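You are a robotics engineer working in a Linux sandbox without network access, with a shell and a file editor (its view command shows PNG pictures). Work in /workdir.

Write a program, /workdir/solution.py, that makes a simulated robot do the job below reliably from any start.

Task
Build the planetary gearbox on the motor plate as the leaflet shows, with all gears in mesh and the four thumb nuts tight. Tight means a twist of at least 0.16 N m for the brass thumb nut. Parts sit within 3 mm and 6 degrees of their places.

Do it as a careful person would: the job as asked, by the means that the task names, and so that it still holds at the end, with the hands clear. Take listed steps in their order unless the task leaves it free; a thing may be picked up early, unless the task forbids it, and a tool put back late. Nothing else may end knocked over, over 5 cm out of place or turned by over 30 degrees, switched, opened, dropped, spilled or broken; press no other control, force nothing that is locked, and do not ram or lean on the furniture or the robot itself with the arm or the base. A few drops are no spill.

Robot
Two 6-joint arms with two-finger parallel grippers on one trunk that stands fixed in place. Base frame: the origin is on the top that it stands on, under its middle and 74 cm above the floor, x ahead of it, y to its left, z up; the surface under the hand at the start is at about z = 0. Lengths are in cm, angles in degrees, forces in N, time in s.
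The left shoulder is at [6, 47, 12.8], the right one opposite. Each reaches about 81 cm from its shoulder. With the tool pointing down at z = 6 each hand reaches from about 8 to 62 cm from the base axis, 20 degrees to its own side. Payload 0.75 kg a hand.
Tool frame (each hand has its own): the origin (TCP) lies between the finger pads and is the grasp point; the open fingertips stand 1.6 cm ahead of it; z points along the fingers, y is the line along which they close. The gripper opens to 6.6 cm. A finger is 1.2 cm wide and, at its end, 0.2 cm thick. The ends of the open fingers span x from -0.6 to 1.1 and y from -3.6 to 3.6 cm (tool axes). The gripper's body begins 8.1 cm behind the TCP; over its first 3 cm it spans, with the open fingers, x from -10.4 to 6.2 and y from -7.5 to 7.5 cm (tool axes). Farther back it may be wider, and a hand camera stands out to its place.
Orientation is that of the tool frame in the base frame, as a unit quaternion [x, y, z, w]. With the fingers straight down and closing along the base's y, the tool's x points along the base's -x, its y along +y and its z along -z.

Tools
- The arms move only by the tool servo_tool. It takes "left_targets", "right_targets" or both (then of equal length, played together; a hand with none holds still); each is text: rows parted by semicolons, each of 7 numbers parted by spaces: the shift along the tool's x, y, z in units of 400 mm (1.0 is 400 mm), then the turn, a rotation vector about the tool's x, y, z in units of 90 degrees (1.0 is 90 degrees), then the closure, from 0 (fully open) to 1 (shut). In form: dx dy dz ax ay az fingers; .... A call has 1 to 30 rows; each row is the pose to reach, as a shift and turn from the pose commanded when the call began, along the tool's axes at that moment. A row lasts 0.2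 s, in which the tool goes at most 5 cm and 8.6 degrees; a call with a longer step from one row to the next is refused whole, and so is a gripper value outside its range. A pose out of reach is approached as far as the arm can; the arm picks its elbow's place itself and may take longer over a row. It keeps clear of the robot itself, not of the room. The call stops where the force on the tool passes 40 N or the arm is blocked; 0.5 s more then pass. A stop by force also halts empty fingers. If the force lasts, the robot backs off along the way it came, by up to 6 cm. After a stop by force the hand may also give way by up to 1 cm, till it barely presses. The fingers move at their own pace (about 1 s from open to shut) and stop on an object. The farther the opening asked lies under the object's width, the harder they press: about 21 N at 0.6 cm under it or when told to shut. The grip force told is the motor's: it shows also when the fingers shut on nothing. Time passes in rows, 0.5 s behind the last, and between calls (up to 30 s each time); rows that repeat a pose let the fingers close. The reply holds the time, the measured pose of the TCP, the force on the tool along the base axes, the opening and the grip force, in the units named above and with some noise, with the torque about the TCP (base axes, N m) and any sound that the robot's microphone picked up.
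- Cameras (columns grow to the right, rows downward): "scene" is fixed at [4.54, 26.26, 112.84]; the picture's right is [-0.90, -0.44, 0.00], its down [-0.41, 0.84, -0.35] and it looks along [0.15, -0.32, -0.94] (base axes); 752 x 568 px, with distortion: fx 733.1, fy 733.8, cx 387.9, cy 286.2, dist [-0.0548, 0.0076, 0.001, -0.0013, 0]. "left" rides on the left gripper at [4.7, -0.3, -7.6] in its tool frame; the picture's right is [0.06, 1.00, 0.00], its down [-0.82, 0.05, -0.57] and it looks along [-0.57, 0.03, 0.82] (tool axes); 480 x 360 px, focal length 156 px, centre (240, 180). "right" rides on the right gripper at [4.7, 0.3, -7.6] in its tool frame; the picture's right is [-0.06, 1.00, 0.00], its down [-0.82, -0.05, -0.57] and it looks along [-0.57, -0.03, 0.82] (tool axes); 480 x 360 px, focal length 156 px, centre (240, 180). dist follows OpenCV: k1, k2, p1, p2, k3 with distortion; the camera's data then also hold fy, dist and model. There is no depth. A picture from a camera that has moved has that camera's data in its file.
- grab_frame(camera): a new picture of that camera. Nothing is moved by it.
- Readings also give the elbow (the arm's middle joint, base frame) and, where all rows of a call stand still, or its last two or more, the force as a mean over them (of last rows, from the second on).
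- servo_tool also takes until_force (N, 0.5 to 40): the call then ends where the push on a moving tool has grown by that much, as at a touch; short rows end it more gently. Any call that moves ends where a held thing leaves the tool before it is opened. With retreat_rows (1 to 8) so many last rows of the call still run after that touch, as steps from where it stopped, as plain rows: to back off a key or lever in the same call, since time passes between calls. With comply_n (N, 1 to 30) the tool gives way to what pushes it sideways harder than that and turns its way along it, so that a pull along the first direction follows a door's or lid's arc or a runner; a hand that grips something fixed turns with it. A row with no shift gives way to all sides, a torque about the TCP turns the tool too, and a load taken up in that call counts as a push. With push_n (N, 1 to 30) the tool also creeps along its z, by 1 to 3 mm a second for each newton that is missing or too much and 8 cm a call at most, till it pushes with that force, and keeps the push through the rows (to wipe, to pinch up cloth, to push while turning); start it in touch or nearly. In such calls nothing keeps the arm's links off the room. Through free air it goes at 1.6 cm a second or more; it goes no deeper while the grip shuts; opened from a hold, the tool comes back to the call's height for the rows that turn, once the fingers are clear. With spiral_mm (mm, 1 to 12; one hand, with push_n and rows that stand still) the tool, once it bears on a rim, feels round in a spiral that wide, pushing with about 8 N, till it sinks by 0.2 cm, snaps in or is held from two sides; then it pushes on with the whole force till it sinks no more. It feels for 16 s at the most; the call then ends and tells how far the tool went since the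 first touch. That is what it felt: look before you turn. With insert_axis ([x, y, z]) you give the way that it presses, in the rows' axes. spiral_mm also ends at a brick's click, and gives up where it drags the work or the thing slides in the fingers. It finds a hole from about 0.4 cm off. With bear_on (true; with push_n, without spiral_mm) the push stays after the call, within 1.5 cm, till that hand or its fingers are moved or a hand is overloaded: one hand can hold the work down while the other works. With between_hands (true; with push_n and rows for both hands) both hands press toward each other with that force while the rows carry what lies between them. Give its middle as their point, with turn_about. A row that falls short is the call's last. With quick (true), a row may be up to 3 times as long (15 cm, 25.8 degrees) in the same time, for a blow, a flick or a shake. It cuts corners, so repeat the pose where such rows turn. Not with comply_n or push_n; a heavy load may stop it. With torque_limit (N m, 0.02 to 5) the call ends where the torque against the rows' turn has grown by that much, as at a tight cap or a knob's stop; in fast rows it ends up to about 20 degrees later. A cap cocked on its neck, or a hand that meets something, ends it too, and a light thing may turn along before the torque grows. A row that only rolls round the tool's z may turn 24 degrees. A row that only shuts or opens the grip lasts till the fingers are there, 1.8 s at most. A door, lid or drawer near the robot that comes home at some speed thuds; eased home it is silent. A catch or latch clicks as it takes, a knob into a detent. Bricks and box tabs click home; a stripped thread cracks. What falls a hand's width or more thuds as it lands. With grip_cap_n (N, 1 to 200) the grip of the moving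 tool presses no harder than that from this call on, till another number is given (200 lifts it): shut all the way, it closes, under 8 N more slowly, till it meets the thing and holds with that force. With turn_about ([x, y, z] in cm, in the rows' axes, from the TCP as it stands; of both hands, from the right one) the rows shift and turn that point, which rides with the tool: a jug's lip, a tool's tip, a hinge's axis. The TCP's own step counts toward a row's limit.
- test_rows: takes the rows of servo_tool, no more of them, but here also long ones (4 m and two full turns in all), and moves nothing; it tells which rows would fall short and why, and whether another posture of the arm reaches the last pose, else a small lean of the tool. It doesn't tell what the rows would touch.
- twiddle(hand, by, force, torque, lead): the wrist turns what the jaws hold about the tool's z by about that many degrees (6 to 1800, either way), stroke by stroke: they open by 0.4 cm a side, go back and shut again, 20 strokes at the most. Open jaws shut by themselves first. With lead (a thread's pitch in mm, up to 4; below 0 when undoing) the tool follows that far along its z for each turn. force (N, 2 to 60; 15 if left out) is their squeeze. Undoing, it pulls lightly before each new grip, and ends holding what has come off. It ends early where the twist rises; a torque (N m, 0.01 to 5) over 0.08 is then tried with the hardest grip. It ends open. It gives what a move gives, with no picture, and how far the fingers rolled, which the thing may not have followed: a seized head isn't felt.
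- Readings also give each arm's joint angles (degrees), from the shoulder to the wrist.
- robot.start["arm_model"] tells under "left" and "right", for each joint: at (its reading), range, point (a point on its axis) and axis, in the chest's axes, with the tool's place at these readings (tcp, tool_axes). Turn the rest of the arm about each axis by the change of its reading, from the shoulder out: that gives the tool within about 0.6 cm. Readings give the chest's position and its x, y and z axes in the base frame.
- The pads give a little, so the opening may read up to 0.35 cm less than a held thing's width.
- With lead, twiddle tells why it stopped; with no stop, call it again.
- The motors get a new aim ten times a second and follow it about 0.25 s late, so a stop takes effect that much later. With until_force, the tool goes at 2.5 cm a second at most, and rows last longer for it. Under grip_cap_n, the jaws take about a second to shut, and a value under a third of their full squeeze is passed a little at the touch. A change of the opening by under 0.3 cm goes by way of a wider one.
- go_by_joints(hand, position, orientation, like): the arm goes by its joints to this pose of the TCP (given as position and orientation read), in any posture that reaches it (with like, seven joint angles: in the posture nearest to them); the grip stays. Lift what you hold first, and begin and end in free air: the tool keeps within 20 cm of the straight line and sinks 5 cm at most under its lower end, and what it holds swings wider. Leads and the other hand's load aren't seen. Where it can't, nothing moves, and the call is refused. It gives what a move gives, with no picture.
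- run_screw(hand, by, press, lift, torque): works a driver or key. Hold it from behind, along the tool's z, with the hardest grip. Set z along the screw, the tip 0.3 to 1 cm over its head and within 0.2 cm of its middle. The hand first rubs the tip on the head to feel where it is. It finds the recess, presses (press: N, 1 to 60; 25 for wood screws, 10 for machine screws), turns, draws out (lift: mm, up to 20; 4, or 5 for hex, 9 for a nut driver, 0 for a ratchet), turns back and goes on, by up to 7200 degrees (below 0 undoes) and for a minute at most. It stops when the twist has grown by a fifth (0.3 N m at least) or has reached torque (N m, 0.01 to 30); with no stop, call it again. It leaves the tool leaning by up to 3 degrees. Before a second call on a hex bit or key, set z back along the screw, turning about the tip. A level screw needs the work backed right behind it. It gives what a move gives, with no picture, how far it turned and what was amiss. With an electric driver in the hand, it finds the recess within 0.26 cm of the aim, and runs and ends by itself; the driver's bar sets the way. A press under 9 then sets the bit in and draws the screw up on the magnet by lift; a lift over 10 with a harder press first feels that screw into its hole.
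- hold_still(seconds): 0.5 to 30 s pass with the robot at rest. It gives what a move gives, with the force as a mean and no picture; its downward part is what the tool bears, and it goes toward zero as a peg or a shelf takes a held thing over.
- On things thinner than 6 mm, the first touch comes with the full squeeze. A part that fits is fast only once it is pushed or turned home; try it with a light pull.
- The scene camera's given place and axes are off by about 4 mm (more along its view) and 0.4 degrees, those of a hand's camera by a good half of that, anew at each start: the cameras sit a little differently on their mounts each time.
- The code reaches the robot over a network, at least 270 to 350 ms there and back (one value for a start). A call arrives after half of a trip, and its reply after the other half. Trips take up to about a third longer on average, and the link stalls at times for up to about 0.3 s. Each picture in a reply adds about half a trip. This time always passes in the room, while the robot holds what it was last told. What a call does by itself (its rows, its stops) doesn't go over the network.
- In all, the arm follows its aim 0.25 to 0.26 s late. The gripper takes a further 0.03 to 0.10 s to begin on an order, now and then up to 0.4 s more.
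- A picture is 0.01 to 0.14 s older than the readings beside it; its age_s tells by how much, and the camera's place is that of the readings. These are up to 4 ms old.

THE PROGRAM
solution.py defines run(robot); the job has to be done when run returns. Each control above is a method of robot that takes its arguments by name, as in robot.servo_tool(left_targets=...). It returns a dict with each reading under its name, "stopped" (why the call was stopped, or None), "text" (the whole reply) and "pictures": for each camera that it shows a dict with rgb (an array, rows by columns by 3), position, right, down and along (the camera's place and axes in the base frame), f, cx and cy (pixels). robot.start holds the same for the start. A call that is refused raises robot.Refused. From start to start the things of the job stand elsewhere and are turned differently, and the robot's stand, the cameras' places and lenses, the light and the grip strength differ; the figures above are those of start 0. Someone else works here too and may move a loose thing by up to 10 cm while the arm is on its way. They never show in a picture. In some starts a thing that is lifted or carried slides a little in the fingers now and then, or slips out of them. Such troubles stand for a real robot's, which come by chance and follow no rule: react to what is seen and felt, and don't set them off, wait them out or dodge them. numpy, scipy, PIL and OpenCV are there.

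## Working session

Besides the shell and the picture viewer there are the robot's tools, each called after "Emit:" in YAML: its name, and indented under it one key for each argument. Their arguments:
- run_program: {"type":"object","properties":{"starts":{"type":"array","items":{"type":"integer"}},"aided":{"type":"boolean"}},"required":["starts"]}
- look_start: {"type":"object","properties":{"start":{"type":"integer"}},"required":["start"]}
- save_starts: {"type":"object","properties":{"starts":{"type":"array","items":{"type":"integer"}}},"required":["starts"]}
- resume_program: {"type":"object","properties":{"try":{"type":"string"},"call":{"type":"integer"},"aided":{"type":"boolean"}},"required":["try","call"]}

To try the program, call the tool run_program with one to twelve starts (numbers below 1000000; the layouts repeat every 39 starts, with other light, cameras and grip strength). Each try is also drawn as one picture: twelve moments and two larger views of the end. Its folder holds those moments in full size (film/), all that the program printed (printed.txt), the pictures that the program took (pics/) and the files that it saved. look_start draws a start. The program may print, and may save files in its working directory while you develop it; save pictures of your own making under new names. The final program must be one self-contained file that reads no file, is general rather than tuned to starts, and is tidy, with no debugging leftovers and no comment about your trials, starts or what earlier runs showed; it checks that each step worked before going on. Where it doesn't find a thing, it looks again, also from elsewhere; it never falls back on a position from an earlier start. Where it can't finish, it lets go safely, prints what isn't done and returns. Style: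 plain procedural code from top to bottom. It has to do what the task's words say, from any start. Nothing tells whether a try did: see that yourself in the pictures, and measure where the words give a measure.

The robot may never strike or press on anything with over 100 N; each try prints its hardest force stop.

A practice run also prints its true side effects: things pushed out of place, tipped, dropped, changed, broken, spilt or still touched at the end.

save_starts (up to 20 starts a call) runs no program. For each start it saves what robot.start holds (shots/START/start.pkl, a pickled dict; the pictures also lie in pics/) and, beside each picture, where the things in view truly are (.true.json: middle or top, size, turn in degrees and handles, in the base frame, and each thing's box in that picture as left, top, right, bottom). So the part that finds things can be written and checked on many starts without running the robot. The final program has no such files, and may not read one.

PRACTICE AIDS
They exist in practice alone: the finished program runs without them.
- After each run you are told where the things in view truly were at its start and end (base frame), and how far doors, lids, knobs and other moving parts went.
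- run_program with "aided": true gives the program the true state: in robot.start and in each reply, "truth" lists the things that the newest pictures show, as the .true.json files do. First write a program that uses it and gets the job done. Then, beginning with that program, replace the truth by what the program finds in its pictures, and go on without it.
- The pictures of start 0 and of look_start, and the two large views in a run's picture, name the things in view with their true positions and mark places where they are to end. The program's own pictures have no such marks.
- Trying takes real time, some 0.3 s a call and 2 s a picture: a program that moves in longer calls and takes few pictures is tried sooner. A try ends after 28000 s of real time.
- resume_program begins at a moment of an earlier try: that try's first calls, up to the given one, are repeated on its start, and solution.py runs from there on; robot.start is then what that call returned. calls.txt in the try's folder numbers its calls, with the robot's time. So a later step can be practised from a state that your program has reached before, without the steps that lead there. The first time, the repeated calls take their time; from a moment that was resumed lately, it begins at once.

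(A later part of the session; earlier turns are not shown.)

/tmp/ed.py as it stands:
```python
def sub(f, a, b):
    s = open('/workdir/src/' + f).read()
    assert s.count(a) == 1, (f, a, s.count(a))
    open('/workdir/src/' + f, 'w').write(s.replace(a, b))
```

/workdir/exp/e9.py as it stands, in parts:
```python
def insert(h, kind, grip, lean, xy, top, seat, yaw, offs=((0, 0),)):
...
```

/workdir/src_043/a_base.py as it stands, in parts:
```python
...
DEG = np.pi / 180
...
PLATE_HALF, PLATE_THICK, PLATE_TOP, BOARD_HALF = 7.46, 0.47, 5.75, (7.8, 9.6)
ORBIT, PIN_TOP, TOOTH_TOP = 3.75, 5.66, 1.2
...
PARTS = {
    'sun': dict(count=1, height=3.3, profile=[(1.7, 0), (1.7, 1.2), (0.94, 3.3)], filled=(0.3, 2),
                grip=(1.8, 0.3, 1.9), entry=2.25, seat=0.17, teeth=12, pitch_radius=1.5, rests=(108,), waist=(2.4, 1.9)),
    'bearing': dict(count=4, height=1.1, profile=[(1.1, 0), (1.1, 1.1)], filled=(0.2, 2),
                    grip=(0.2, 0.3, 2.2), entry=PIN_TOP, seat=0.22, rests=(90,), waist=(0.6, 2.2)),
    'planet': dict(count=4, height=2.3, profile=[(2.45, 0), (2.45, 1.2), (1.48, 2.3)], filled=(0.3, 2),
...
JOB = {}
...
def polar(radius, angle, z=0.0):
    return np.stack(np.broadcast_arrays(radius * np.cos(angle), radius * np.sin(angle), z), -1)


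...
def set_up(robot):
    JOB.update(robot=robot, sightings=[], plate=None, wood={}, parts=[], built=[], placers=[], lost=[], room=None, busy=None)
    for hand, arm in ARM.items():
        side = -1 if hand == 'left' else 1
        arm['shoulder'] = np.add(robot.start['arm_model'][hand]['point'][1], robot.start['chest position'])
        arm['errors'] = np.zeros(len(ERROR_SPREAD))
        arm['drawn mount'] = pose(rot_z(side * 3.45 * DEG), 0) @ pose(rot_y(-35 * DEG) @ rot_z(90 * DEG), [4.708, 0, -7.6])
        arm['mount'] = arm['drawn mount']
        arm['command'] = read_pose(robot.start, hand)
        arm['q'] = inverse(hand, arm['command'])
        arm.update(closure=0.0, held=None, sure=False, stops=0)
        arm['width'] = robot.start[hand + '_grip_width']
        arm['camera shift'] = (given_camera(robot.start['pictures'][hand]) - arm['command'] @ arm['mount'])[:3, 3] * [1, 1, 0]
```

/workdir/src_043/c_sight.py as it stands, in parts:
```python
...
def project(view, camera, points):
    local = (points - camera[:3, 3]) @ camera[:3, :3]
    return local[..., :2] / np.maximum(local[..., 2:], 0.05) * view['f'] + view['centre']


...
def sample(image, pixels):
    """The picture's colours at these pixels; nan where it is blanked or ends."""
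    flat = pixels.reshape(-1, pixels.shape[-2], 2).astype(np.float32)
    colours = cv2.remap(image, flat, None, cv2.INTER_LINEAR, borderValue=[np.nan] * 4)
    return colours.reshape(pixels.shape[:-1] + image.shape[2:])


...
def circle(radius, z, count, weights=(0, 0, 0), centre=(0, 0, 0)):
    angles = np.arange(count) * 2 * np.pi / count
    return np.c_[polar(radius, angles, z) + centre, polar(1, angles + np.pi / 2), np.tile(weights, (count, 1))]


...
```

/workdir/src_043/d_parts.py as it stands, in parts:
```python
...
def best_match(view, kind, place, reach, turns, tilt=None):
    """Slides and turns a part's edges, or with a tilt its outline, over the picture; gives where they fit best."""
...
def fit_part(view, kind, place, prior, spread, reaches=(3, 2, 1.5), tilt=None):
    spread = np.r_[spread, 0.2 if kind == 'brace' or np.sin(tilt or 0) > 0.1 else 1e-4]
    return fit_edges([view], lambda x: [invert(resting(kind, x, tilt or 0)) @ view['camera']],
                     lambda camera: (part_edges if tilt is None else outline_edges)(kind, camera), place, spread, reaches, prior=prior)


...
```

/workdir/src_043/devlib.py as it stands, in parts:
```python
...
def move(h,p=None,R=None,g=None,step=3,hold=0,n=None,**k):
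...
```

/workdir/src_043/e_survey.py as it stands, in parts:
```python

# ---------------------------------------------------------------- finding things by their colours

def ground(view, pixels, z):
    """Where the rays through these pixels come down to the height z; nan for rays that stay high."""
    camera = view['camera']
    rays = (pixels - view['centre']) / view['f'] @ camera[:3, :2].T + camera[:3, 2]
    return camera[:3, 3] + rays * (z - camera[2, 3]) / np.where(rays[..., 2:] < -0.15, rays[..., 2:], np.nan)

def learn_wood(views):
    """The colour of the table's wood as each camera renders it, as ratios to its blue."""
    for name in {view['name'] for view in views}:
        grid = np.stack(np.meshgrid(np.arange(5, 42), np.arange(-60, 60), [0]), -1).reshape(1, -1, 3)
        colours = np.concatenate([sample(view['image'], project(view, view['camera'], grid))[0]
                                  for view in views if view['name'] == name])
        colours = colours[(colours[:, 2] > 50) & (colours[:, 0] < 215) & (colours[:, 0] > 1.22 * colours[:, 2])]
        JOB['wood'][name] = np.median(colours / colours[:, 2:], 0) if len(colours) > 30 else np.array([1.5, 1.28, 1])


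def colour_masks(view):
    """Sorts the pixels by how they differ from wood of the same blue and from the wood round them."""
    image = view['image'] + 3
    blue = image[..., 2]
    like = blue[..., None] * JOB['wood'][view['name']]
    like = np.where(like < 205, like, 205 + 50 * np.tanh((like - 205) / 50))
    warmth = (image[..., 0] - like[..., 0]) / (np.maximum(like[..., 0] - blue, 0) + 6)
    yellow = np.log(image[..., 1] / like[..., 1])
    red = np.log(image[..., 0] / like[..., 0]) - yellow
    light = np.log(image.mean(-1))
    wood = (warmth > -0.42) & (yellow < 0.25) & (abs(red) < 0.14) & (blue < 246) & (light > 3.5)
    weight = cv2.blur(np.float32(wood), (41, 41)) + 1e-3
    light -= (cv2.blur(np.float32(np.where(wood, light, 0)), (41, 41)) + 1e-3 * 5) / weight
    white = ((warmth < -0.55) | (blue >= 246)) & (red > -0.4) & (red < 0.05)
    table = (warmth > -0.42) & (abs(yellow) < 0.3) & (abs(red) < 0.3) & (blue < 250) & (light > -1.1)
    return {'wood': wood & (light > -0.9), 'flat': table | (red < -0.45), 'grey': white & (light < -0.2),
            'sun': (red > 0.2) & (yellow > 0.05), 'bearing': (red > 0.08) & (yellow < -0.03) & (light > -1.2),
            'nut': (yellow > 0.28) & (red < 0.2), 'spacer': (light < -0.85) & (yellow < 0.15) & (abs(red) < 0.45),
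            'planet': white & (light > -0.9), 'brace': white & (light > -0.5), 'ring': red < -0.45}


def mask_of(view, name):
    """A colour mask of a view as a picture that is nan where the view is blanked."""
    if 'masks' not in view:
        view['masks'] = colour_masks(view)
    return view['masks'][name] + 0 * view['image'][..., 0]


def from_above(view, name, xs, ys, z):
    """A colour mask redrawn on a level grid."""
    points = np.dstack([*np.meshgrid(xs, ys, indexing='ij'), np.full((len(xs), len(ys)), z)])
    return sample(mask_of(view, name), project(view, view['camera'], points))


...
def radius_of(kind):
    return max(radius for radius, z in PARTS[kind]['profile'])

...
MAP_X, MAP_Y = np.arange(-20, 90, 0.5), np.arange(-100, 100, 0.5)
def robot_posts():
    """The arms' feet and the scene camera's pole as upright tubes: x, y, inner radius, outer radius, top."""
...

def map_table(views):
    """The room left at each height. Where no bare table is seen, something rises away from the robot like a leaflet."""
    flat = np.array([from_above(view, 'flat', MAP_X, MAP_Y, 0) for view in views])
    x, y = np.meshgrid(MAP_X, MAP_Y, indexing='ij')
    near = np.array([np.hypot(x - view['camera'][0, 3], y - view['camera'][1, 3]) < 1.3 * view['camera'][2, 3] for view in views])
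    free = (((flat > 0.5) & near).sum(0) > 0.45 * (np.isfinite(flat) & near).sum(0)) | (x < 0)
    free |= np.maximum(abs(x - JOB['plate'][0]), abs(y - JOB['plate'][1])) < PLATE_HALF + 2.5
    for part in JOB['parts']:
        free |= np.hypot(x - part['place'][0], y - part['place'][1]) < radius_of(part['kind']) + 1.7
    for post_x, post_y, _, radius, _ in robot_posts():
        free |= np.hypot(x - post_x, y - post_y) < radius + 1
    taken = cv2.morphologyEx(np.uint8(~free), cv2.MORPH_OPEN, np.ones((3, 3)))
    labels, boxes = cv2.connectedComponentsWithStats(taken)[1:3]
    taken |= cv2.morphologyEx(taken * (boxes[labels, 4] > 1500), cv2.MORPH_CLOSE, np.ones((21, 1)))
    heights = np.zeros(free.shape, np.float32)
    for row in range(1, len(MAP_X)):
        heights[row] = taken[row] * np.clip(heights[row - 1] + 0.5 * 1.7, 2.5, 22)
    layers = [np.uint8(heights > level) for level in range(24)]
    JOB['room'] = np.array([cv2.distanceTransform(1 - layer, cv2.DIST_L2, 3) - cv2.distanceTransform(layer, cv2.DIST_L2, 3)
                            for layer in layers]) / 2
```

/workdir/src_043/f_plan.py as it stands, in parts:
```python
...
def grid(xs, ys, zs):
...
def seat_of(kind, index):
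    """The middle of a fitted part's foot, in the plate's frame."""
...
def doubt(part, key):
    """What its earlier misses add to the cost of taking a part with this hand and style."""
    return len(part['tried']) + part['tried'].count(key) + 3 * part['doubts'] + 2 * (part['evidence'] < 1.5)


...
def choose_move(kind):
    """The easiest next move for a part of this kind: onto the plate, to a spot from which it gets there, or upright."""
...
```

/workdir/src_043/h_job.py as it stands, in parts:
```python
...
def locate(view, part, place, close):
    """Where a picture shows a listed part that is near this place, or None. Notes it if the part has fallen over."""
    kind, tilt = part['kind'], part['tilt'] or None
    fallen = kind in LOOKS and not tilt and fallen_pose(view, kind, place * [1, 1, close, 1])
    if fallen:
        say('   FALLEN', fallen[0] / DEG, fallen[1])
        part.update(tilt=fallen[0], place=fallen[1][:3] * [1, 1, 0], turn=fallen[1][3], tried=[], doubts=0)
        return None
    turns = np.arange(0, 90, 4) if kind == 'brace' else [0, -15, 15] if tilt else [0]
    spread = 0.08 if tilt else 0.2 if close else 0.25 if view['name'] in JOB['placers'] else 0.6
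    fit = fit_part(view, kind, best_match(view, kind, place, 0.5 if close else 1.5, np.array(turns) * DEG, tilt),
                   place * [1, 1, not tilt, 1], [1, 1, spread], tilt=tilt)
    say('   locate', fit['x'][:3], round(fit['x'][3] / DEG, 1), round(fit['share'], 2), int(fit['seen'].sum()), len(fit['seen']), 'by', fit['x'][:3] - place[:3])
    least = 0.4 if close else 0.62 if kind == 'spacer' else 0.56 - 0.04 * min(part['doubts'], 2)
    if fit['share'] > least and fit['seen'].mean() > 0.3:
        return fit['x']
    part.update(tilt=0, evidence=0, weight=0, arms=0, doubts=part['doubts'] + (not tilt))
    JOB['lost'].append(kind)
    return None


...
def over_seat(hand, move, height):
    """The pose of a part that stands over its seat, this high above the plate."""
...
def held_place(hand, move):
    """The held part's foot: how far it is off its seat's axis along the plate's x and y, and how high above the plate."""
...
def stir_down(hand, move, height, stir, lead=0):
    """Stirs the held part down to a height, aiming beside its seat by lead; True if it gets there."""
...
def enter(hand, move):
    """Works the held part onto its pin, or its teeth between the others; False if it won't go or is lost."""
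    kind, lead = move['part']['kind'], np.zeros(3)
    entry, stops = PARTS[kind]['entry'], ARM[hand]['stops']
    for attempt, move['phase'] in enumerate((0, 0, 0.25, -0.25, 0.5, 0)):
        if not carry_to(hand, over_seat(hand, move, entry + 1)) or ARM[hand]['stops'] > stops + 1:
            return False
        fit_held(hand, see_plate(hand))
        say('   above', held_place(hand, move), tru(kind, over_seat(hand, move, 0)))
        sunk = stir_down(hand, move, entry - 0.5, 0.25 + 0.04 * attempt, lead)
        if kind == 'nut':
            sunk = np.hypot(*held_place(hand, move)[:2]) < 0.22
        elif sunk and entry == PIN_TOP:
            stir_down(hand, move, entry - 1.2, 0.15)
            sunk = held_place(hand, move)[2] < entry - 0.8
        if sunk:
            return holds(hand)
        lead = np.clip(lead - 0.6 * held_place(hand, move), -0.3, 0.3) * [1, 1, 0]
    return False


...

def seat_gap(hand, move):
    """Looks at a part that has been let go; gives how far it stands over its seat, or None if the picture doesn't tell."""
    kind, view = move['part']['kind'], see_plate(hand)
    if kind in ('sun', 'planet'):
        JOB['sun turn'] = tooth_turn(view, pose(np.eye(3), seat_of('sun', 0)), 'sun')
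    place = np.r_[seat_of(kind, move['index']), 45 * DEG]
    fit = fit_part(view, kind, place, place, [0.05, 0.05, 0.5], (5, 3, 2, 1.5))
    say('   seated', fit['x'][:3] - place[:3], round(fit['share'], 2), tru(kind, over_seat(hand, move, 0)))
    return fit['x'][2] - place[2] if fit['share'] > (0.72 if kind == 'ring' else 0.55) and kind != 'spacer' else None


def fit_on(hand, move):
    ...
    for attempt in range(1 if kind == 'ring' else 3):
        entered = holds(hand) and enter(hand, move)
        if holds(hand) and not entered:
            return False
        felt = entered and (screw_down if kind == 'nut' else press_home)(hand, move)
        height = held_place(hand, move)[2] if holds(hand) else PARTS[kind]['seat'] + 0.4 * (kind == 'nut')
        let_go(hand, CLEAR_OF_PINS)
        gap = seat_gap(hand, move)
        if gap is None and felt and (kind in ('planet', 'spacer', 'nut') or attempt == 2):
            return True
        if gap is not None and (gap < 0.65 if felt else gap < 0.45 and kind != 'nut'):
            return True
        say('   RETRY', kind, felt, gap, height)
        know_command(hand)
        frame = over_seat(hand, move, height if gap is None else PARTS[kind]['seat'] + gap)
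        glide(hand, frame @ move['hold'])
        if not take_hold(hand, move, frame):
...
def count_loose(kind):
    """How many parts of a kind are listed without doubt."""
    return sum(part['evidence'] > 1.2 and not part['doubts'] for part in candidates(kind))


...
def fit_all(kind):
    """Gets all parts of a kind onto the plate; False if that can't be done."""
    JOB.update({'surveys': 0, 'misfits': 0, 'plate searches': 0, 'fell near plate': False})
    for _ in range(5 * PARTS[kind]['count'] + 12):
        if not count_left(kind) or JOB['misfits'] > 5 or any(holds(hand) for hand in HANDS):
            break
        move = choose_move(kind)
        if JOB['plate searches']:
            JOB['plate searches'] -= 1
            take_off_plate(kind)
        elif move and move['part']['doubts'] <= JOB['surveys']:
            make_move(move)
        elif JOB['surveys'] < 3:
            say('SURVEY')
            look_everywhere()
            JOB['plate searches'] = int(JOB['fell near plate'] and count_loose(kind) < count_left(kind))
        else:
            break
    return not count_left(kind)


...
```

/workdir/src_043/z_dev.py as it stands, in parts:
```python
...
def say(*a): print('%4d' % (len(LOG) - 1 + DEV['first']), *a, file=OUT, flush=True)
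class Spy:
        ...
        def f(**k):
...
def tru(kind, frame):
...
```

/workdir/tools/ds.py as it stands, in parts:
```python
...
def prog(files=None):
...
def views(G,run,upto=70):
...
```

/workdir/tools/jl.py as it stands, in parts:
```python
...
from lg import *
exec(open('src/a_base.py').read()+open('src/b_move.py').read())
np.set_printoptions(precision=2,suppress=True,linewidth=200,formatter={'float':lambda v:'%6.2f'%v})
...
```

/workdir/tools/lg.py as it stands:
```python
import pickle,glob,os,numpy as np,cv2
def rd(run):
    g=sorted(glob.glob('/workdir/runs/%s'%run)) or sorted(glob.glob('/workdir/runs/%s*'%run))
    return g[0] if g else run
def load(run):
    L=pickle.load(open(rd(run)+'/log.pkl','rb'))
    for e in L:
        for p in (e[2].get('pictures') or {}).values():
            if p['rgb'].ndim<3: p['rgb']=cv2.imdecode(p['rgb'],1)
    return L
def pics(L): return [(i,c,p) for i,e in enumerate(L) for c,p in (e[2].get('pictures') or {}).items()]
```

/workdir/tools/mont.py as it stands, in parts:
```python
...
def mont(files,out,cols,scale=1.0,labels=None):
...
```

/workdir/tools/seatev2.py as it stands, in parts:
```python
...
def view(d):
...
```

```bash
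cd /workdir && cat > /tmp/e1.py <<'E'
import sys; sys.path.insert(0,'/tmp')
from ed import sub
sub('h_job.py', """    fit = fit_part(view, kind, best_match(view, kind, place, 0.5 if close else 1.5, np.array(turns) * DEG, tilt),
                   place * [1, 1, not tilt, 1], [1, 1, spread], tilt=tilt)
""", """    start = best_match(view, kind, place, 0.5 if close else 1.5, np.array(turns) * DEG, tilt)
    fit, level = (fit_part(view, kind, start, place * [1, 1, not tilt, 1], [1, 1, one], tilt=tilt) for one in (spread, 0.05))
""")
sub('h_job.py', """        return fit['x']
    part.update""", """        return (fit if fit['share'] > min(0.75, level['share'] + 0.1) else level)['x']
    part.update""")
sub('h_job.py', """        if kind == 'nut':
            sunk = np.hypot(*held_place(hand, move)[:2]) < 0.22
        elif sunk and entry == PIN_TOP:
            stir_down(hand, move, entry - 1.2, 0.15)
            sunk = held_place(hand, move)[2] < entry - 0.8
""", """        if kind == 'nut':
            sunk = np.hypot(*held_place(hand, move)[:2]) < 0.22
        elif sunk and entry == PIN_TOP:
            stir_down(hand, move, entry - 1.2, 0.15)
            x, y, height = held_place(hand, move)
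            sunk = height < entry - 0.8 and np.hypot(x, y) < 0.3
""")
sub('h_job.py', """def seat_gap(hand, move):""", """def round_its_pin(view, seat):
    \"\"\"Whether a dark spacer stands round the pin at this seat and leaves the near side of the planet's hub free.\"\"\"
    x, y = view['camera'][:2, 3] - seat[:2]
    turns = np.arctan2(y, x) + np.linspace(-80, 80, 13) * DEG
    points = seat + np.array([polar(1.15, turns, 1.2), polar(0.56, turns, PARTS['spacer']['height'])])
    hub, wall = sample(view['image'], project(view, view['camera'], points)).mean(-1)
    return hub.min() - wall.min() > 0.28 * (hub.max() - wall.min())


def seat_gap(hand, move):""")
sub('h_job.py', """    place = np.r_[seat_of(kind, move['index']), 45 * DEG]
    fit =""", """    place = np.r_[seat_of(kind, move['index']), 45 * DEG]
    if kind == 'spacer':
        say('   seated', round_its_pin(view, place[:3]), tru(kind, over_seat(hand, move, 0)))
        return 0 if round_its_pin(view, place[:3]) else None
    fit =""")
sub('h_job.py', """ if fit['share'] > (0.72 if kind == 'ring' else 0.55) and kind != 'spacer' else None""", """ if fit['share'] > (0.72 if kind == 'ring' else 0.55) else None""")
sub('h_job.py', """(kind in ('planet', 'spacer', 'nut') or attempt == 2)""", """(kind in ('planet', 'nut') or attempt == 2)""")
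E
python /tmp/e1.py; python - <<'E'
import sys; sys.path.insert(0,'/workdir/tools')
from lg import *
L=pickle.load(open('/workdir/runs/043_start120/log.pkl','rb'))
seen={}
for e in L[:70]:
    for t in e[2].get('truth') or []: seen.setdefault(t['name'],t)
for k,t in seen.items(): print(k,{a:b for a,b in t.items() if a not in('name',)})
E
```

```text
sun gear {'centre': [14.5, -9.7, 1.7], 'size': [3.4, 3.4, 3.3], 'yaw': 154.0, 'tilt': 0, 'foot_top_z': [0.0, 3.3]}
planet bearing {'centre': [23.4, -40.4, 0.6], 'size': [2.2, 2.2, 1.1], 'yaw': 128.0, 'tilt': 0, 'foot_top_z': [0.0, 1.1]}
planet gear {'centre': [19.2, 19.0, 1.2], 'size': [4.9, 4.9, 2.3], 'yaw': -21.0, 'tilt': 0, 'foot_top_z': [0.0, 2.3]}
pin spacer {'centre': [21.2, -11.0, 1.3], 'size': [1.3, 1.3, 2.6], 'yaw': -40.0, 'tilt': 0, 'foot_top_z': [0.0, 2.6]}
ring gear {'centre': [24.1, 33.5, 1.2], 'size': [14.4, 14.4, 2.4], 'yaw': 0.0, 'tilt': 0, 'foot_top_z': [0.0, 2.4]}
cross brace {'centre': [41.0, 0.1, 0.5], 'size': [9.6, 9.6, 1.0], 'yaw': -12.0, 'tilt': 0, 'foot_top_z': [0.0, 1.0]}
brass thumb nut {'centre': [7.1, 33.9, 0.9], 'size': [2.5, 2.5, 1.7], 'yaw': 50.0, 'tilt': 0, 'foot_top_z': [0.0, 1.7]}
```

```bash
cd /workdir && mkdir -p cache && cat > tools/mpc.py <<'E'
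"""cache per-view table masks of runs"""
import sys,re; sys.path.insert(0,'/workdir/tools')
from ds import *
G=prog()
for run in sys.argv[1:]:
    d=rd(run); st=glob.glob(d+'/state_*.pkl')
    if not st: continue
    s=min(int(re.findall(r'state_(\d+)',f)[0]) for f in st)
    arm,job=pickle.load(open(d+'/state_%d.pkl'%s,'rb'))
    L,V=views(G,run,s+1); V=V[3:]
    out=[]
    for h in G['HANDS']: G['ARM'][h].update(arm[h])
    for v in V:
        if v['name']=='scene': v['camera']=G['shifted'](v['camera'],job['scene shift'])
        else: G['place_view'](v)
        out.append({k:(cv2.imencode('.png',v[k])[1] if k=='rgb' else v[k]) for k in ('name','camera','f','centre','rgb') }|{'image':v['image'].astype(np.float16)})
        del out[-1]['rgb']
    pickle.dump((arm,job,out),open('/workdir/cache/%s.pkl'%os.path.basename(d),'wb'))
    print(run,len(out),flush=True)
E
python tools/mpc.py $(ls runs | grep -E '^(043|042|037)_') 2>&1 | tr '\n' ' '; du -sh cache
```

```text
037_start10 31 037_start12 31 037_start13 31 037_start14 31 037_start15 26 037_start16 31 037_start17 31 037_start18 31 037_start4 31 037_start5 31 037_start8 31 037_start9 31 042_start19 31 042_start20 31 042_start21 32 042_start23 26 042_start24 31 042_start25 31 042_start26 31 042_start27 31 042_start28 31 043_start110 31 043_start111 33 043_start112 31 043_start113 31 043_start114 31 043_start115 32 043_start116 31 043_start117 31 043_start118 31 043_start119 31 043_start120 31 043_start121 31 1.1G	cache
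```

```bash
cd /workdir && cat > tools/mp3.py <<'E'
"""maps of cached runs under the present code, over the scene picture: mp3.py cols run..."""
import sys,re; sys.path.insert(0,'/workdir/tools')
from ds import *
G=prog(sorted(glob.glob(os.environ.get('SRC','/workdir/src')+'/[a-y]_*.py'))); ims=[];lab=[]
def loadc(run):
    arm,job,V=pickle.load(open(glob.glob('/workdir/cache/%s*'%run)[0],'rb'))
    G['JOB'].clear(); G['JOB'].update(job)
    for h in G['HANDS']: G['ARM'][h].update(arm[h])
    for v in V: v['image']=v['image'].astype(np.float32)
    return V
def draw(V,old=None):
    v=[v for v in V if v['name']=='scene'][-1]
    xs,ys=np.arange(75,-5,-0.25),np.arange(60,-60,-0.25)
    pts=np.dstack([*np.meshgrid(xs,ys,indexing='ij'),np.zeros((len(xs),len(ys)))])
    top=np.nan_to_num(G['sample'](v['image'],G['project'](v,v['camera'],pts)))[...,::-1].astype(np.uint8).copy()
    at=lambda room:(room<0).sum(0)[np.round((xs+20)*2).astype(int)][:,np.round((ys+100)*2).astype(int)]
    hh=at(G['JOB']['room'])
    col=cv2.applyColorMap(np.uint8(hh*10),cv2.COLORMAP_JET); top[hh>0]=(top[hh>0]*0.5+col[hh>0]*0.5)
    if old is not None: top[(at(old)>0)&(hh==0)]=(255,0,255)
    for p in G['JOB']['parts']:
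        c=(int((60-p['place'][1])*4),int((75-p['place'][0])*4)); cv2.circle(top,c,int(G['radius_of'](p['kind'])*4)+2,(0,160,0) if p['evidence']>1.2 else (0,0,0),1)
    return top
if __name__=='__main__':
    for run in sys.argv[2:]:
        V=loadc(run); G['learn_wood'](V[:21]); G['map_table'](V)
        ims.append(draw(V,np.load(rd(run)+'/room.npz')['room'])); lab.append(run)
    mont(ims,'/workdir/view/a.png',int(sys.argv[1]),1,lab)
E
cat > /tmp/t2.py <<'E'
import sys; sys.path.insert(0,'/workdir/tools')
from mp3 import *
globals().update({k:v for k,v in G.items() if not k.startswith('__')})
ims=[];lab=[]
for run,pt in (('043_start120',(4,30)),('043_start114',(4,-25))):
    V=loadc(run); room=np.load(rd(run)+'/room.npz')['room']; h=(room<0).sum(0)
    ii=np.argwhere((h>0)&(MAP_X[:,None]<12)&(abs(MAP_Y[None])<45)); P=np.c_[MAP_X[ii[:,0]],MAP_Y[ii[:,1]],0*ii[:,0]]
    print(run,len(P),P.mean(0))
    n=0
    for k,v in enumerate(V):
        near=np.hypot(*(P[:,:2]-v['camera'][:2,3]).T)<1.3*v['camera'][2,3]
        px=project(v,v['camera'],P); f=sample(mask_of(v,'flat'),px[None])[0]; ok=np.isfinite(f)&near
        if ok.mean()>0.3:
            c=sample(v['image'],px[None])[0][ok]; print('  ',k,v['name'],ok.mean().round(2),f[ok].mean().round(2),np.median(c,0),(c[:,2]>=246).mean().round(2))
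            if n<4:
                im=np.nan_to_num(v['image'])[...,::-1].astype(np.uint8).copy()
                for p in px[ok][::3]: cv2.circle(im,(int(p[0]),int(p[1])),0,(0,0,255))
                ims.append(cv2.resize(im,(480,360))); lab.append('%s %d'%(run,k)); n+=1
mont(ims,'/workdir/view/a.png',4,0.9,lab)
E
rm -f view/a.png; python /tmp/t2.py
```

```text
043_start120 426 [ 3.19 23.06  0.  ]
   3 left 1.0 0.13 [230.96 229.95 214.7 ] 0.0
   4 left 1.0 0.0 [220.43 219.05 202.79] 0.0
   5 left 1.0 1.0 [243.4  235.36 206.27] 0.0
   16 right 1.0 0.01 [229.18 228.12 214.77] 0.0
   20 scene 1.0 1.0 [246.74 241.38 212.98] 0.0
   26 right 0.74 0.0 [223.53 222.42 207.88] 0.0
   30 right 0.44 0.85 [238.17 237.15 221.53] 0.0
043_start114 180 [ 4.27 16.45  0.  ]
   3 left 0.99 0.0 [163.04 165.14 153.34] 0.0
   4 left 1.0 0.0 [180.75 182.97 169.43] 0.0
   5 left 1.0 0.52 [170.28 161.17 135.07] 0.0
   15 right 0.53 0.31 [95.01 95.14 99.33] 0.02
   16 right 1.0 1.0 [247.14 246.93 232.18] 0.0
   17 right 0.31 0.0 [254.73 254.75 254.6 ] 1.0
   20 scene 1.0 1.0 [254.23 252.56 223.21] 0.0
   26 right 0.88 0.22 [254.71 254.72 249.22] 0.84
   30 right 0.88 0.02 [254.73 254.76 253.03] 0.99
```

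View /workdir/view/a.png

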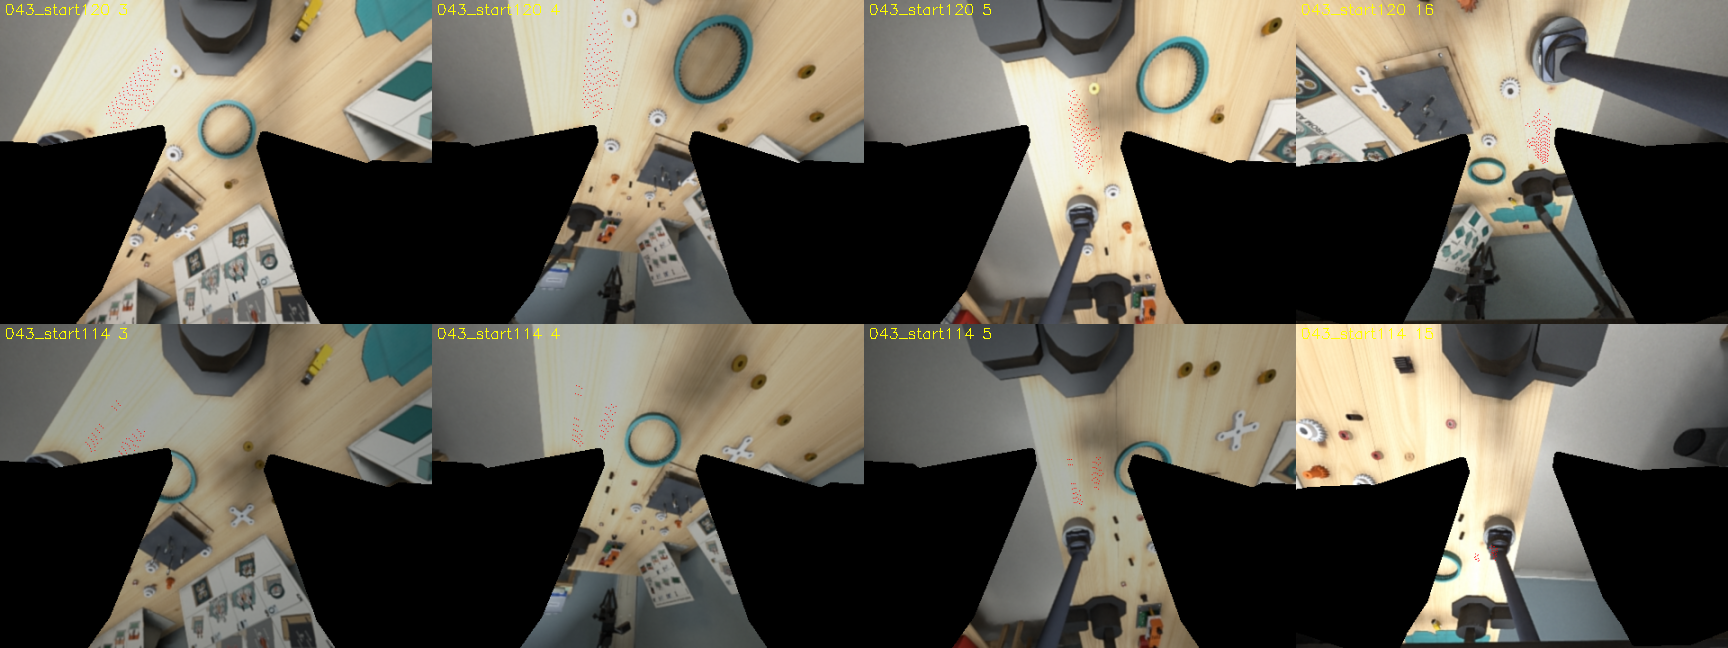

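```bash
cd /workdir && cat > /tmp/e2.py <<'E'
import sys; sys.path.insert(0,'/tmp')
from ed import sub
s=open('/workdir/src/e_survey.py').read()
i=s.index('def map_table(views):')
s=s[:i]+'''def map_distance(place):
    return np.hypot(MAP_X[:, None] - place[0], MAP_Y - place[1])


def bare_table(views):
    """The map's cells that most pictures show as bare table, and those of the plate and the robot."""
    votes = 0
    for view in views:
        flat, blown = (from_above(view, name, MAP_X, MAP_Y, 0) for name in ('flat', 'blown'))
        told = (blown < 0.5) & (map_distance(view['camera'][:, 3]) < 1.3 * view['camera'][2, 3])
        votes += told * ((flat > 0.5) - 0.45) * (3 if view['name'] == 'scene' else 1)
    plate = np.maximum(abs(MAP_X[:, None] - JOB['plate'][0]), abs(MAP_Y - JOB['plate'][1])) < PLATE_HALF + 2.5
    return (votes > 0) | plate | (MAP_X[:, None] < 0) | np.any([map_distance(post) < post[3] + 1 for post in robot_posts()], 0)


def map_table():
    """The room left at each height. What is neither bare table nor a part rises away from the robot like a leaflet."""
    spots = [(part['evidence'], map_distance(part['place']) < radius_of(part['kind']) + 1.7) for part in JOB['parts']]
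    JOB['bare'] |= np.any([spot for evidence, spot in spots if evidence > SURE], 0)
    taken = cv2.morphologyEx(np.uint8(~JOB['bare']), cv2.MORPH_OPEN, np.ones((3, 3)))
    labels, boxes = cv2.connectedComponentsWithStats(taken)[1:3]
    large = cv2.morphologyEx(taken * (boxes[labels, 4] > 1500), cv2.MORPH_CLOSE, np.ones((21, 1))) > 0
    JOB['bare'] |= np.any([spot for evidence, spot in spots], 0) & ~large
    taken = cv2.morphologyEx(np.uint8(~JOB['bare']), cv2.MORPH_OPEN, np.ones((3, 3))) | large
    heights = np.zeros(taken.shape, np.float32)
    for row in range(1, len(MAP_X)):
        heights[row] = taken[row] * np.clip(heights[row - 1] + 0.5 * 1.7, 2.5, 22)
    layers = [np.uint8(heights > level) for level in range(24)]
    JOB['room'] = np.array([cv2.distanceTransform(1 - layer, cv2.DIST_L2, 3) - cv2.distanceTransform(layer, cv2.DIST_L2, 3)
                            for layer in layers]) / 2
'''
open('/workdir/src/e_survey.py','w').write(s)
sub('e_survey.py', """# ---------------------------------------------------------------- finding things by their colours

""", """# ---------------------------------------------------------------- finding things by their colours

BLOWN = 246  # a pixel with this much blue has lost its colour
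SURE = 1.2  # the evidence from which a listed part counts as found


""")
sub('e_survey.py', '''    """The colour of the table's wood as each camera renders it, as ratios to its blue."""''', '''    """The colour of the table's wood as each camera renders it, as ratios to its blue, and whether it is blown white."""''')
sub('e_survey.py', """        colours = colours[(colours[:, 2] > 50)""", """        JOB['dazzled'][name] = (colours[:, 2] >= BLOWN).sum() > 0.3 * np.isfinite(colours[:, 2]).sum()
        colours = colours[(colours[:, 2] > 50)""")
sub('e_survey.py', """    wood = (warmth > -0.42) & (yellow < 0.25) & (abs(red) < 0.14) & (blue < 246) & (light > 3.5)
""", """    blown, dazzled = blue >= BLOWN, JOB['dazzled'][view['name']]
    wood = np.where(blown, dazzled, (warmth > -0.42) & (yellow < 0.25) & (abs(red) < 0.14) & (light > 3.5))
""")
sub('e_survey.py', """    white = ((warmth < -0.55) | (blue >= 246)) & (red > -0.4) & (red < 0.05)
    table = (warmth > -0.42) & (abs(yellow) < 0.3) & (abs(red) < 0.3) & (blue < 250) & (light > -1.1)
    return {'wood': wood & (light > -0.9), 'flat': table | (red < -0.45), 'grey': white & (light < -0.2),
""", """    white = np.where(blown, not dazzled, warmth < -0.55) & (red > -0.4) & (red < 0.05)
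    table = (warmth > -0.42) & (abs(yellow) < 0.3) & (abs(red) < 0.3) & (light > -1.1)
    return {'wood': wood & (light > -0.9), 'flat': table | (red < -0.45), 'blown': blown, 'grey': white & (light < -0.2),
""")
sub('a_base.py', "wood={}, parts=[], built=[], placers=[], lost=[], room=None, busy=None)", "wood={}, dazzled={},\n               parts=[], built=[], placers=[], lost=[], room=None, busy=None)")
sub('g_start.py', "    map_table(views)\n", "    JOB['bare'] = bare_table(views)\n")
sub('h_job.py', "part['evidence'] > 1.2 and", "part['evidence'] > SURE and")
sub('h_job.py', """        move = choose_move(kind)
""", """        map_table()
        move = choose_move(kind)
""")
sub('h_job.py', "move['part']['doubts'] <= JOB['surveys']:", "move['part']['doubts'] + (move['cost'] > 20) <= JOB['surveys']:")
sub('f_plan.py', "len(part['tried']) + part['tried'].count(key) + 3", "len(part['tried']) + part['tried'].count(key) ** 3 + 3")
E
python /tmp/e2.py
sed -i "s/G\['learn_wood'\](V\[:21\]); G\['map_table'\](V)/G['JOB']['dazzled']={}; G['learn_wood'](V[:21]); G['JOB']['bare']=G['bare_table'](V); G['map_table']()/" tools/mp3.py
rm -f view/a.png; python tools/mp3.py 4 $(ls runs | grep -E '^043_')
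```

```text
(no output)
```

View /workdir/view/a.png

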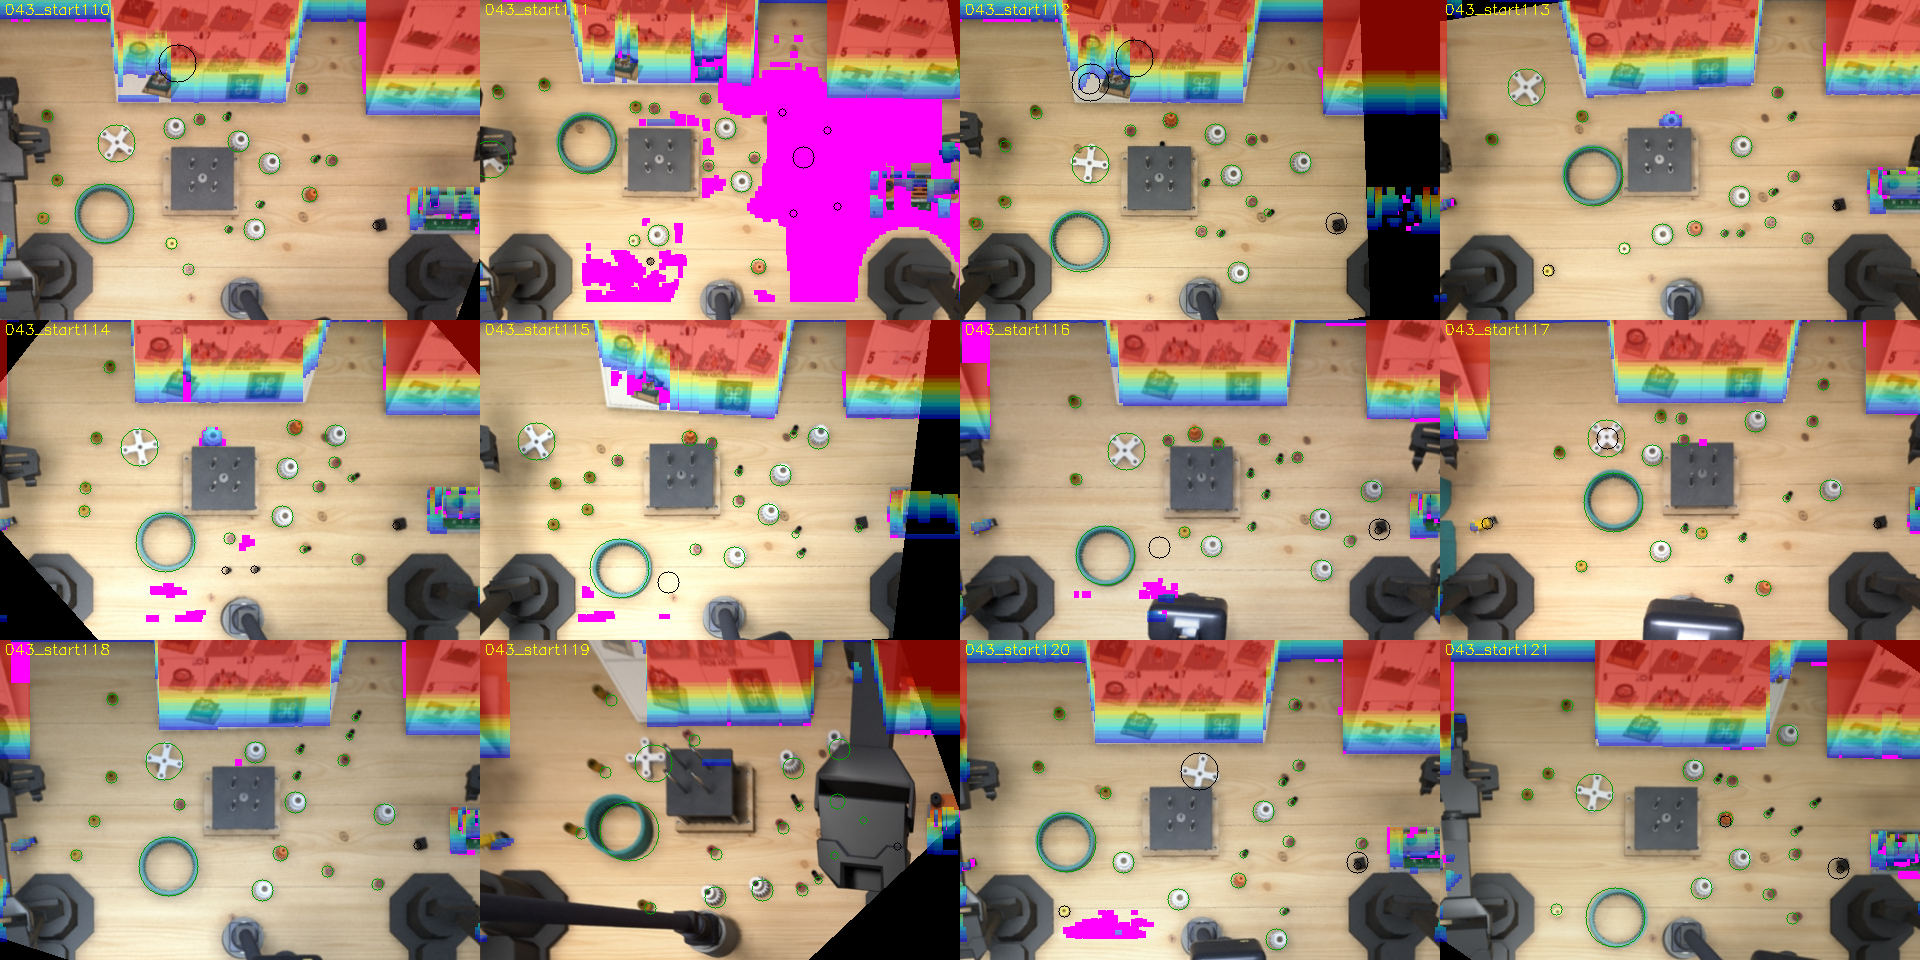

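```bash
cd /workdir && cat > /tmp/t3.py <<'E'
import sys; sys.path.insert(0,'/workdir/tools')
from mp3 import *
globals().update({k:v for k,v in G.items() if not k.startswith('__')})
ims=[];lab=[]
for run,pt in (('043_start115',(56,25)),('043_start110',(51.5,26)),('043_start112',(51,25))):
    V=loadc(run); JOB['dazzled']={}; learn_wood(V[:21]); print(run,JOB['wood'])
    P=grid(np.arange(-1.5,1.6,0.5),np.arange(-1.5,1.6,0.5),[0])+[*pt,0]
    n=0
    for k,v in enumerate(V):
        near=np.hypot(*(P[:,:2]-v['camera'][:2,3]).T)<1.3*v['camera'][2,3]
        px=project(v,v['camera'],P); f=sample(mask_of(v,'flat'),px[None])[0]; ok=np.isfinite(f)&near
        if ok.mean()>0.3:
            c=sample(v['image'],px[None])[0][ok]; print('  ',k,v['name'],ok.mean().round(2),f[ok].mean().round(2),np.median(c,0),(c[:,2]>=246).mean().round(2))
            if n<4 and f[ok].mean()>0.4:
                im=np.nan_to_num(v['image'])[...,::-1].astype(np.uint8).copy()
                for p in px[ok][::3]: cv2.circle(im,(int(p[0]),int(p[1])),0,(0,0,255))
                ims.append(cv2.resize(im,(480,360))); lab.append('%s %d'%(run,k)); n+=1
mont(ims,'/workdir/view/a.png',4,0.9,lab)
E
rm -f view/a.png; python /tmp/t3.py
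```

```text
043_start115 {'scene': array([1.43, 1.27, 1.  ], dtype=float32), 'left': array([1.49, 1.28, 1.  ], dtype=float32), 'right': array([1.48, 1.27, 1.  ], dtype=float32)}
   2 left 1.0 0.88 [251.35 249.36 239.63] 0.29
   4 left 0.43 0.83 [243.42 236.8  222.04] 0.0
   7 left 1.0 0.95 [251.53 247.14 234.51] 0.04
   8 left 1.0 0.89 [253.83 253.74 252.86] 0.78
   20 scene 1.0 0.99 [246.   246.7  238.28] 0.0
   21 left 1.0 0.89 [253.8  252.52 242.58] 0.0
   25 left 1.0 0.99 [253.84 253.76 253.39] 0.71
043_start110 {'left': array([1.59, 1.3 , 1.  ], dtype=float32), 'scene': array([1.54, 1.28, 1.  ], dtype=float32), 'right': array([1.54, 1.29, 1.  ], dtype=float32)}
   0 left 0.98 0.86 [245.46 230.51 219.59] 0.0
   2 left 1.0 0.98 [249.91 236.02 223.76] 0.0
   3 left 1.0 0.5 [229.18 214.97 203.78] 0.0
   4 left 1.0 0.88 [247.6  231.92 217.99] 0.0
   5 left 0.31 0.56 [185.8  168.03 154.14] 0.0
   7 left 1.0 0.1 [205.32 189.52 178.09] 0.0
   8 left 1.0 0.0 [221.85 208.87 198.51] 0.0
   20 scene 1.0 0.01 [215.21 204.34 194.8 ] 0.0
   21 left 1.0 0.73 [241.78 227.46 216.11] 0.0
   25 left 1.0 0.57 [233.17 220.97 209.77] 0.0
043_start112 {'left': array([1.59, 1.33, 1.  ], dtype=float32), 'right': array([1.51, 1.32, 1.  ], dtype=float32), 'scene': array([1.55, 1.34, 1.  ], dtype=float32)}
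   0 left 1.0 0.95 [248.29 237.24 220.58] 0.0
   2 left 1.0 0.99 [240.31 228.6  211.42] 0.0
   3 left 1.0 0.0 [204.07 193.7  178.58] 0.0
   4 left 1.0 0.51 [221.56 211.56 195.28] 0.0
   5 left 0.84 0.68 [231.06 219.89 203.29] 0.0
   7 left 1.0 0.16 [185.27 173.9  158.34] 0.0
   8 left 1.0 1.0 [254.5  254.36 238.02] 0.0
   20 scene 1.0 0.17 [199.79 194.31 177.88] 0.0
   21 left 1.0 0.85 [244.21 233.67 216.33] 0.0
   24 left 0.43 0.69 [182.93 161.7  142.38] 0.0
   25 left 1.0 0.98 [248.08 238.08 219.76] 0.0
   26 right 0.69 0.71 [233.29 228.59 213.3 ] 0.0
```

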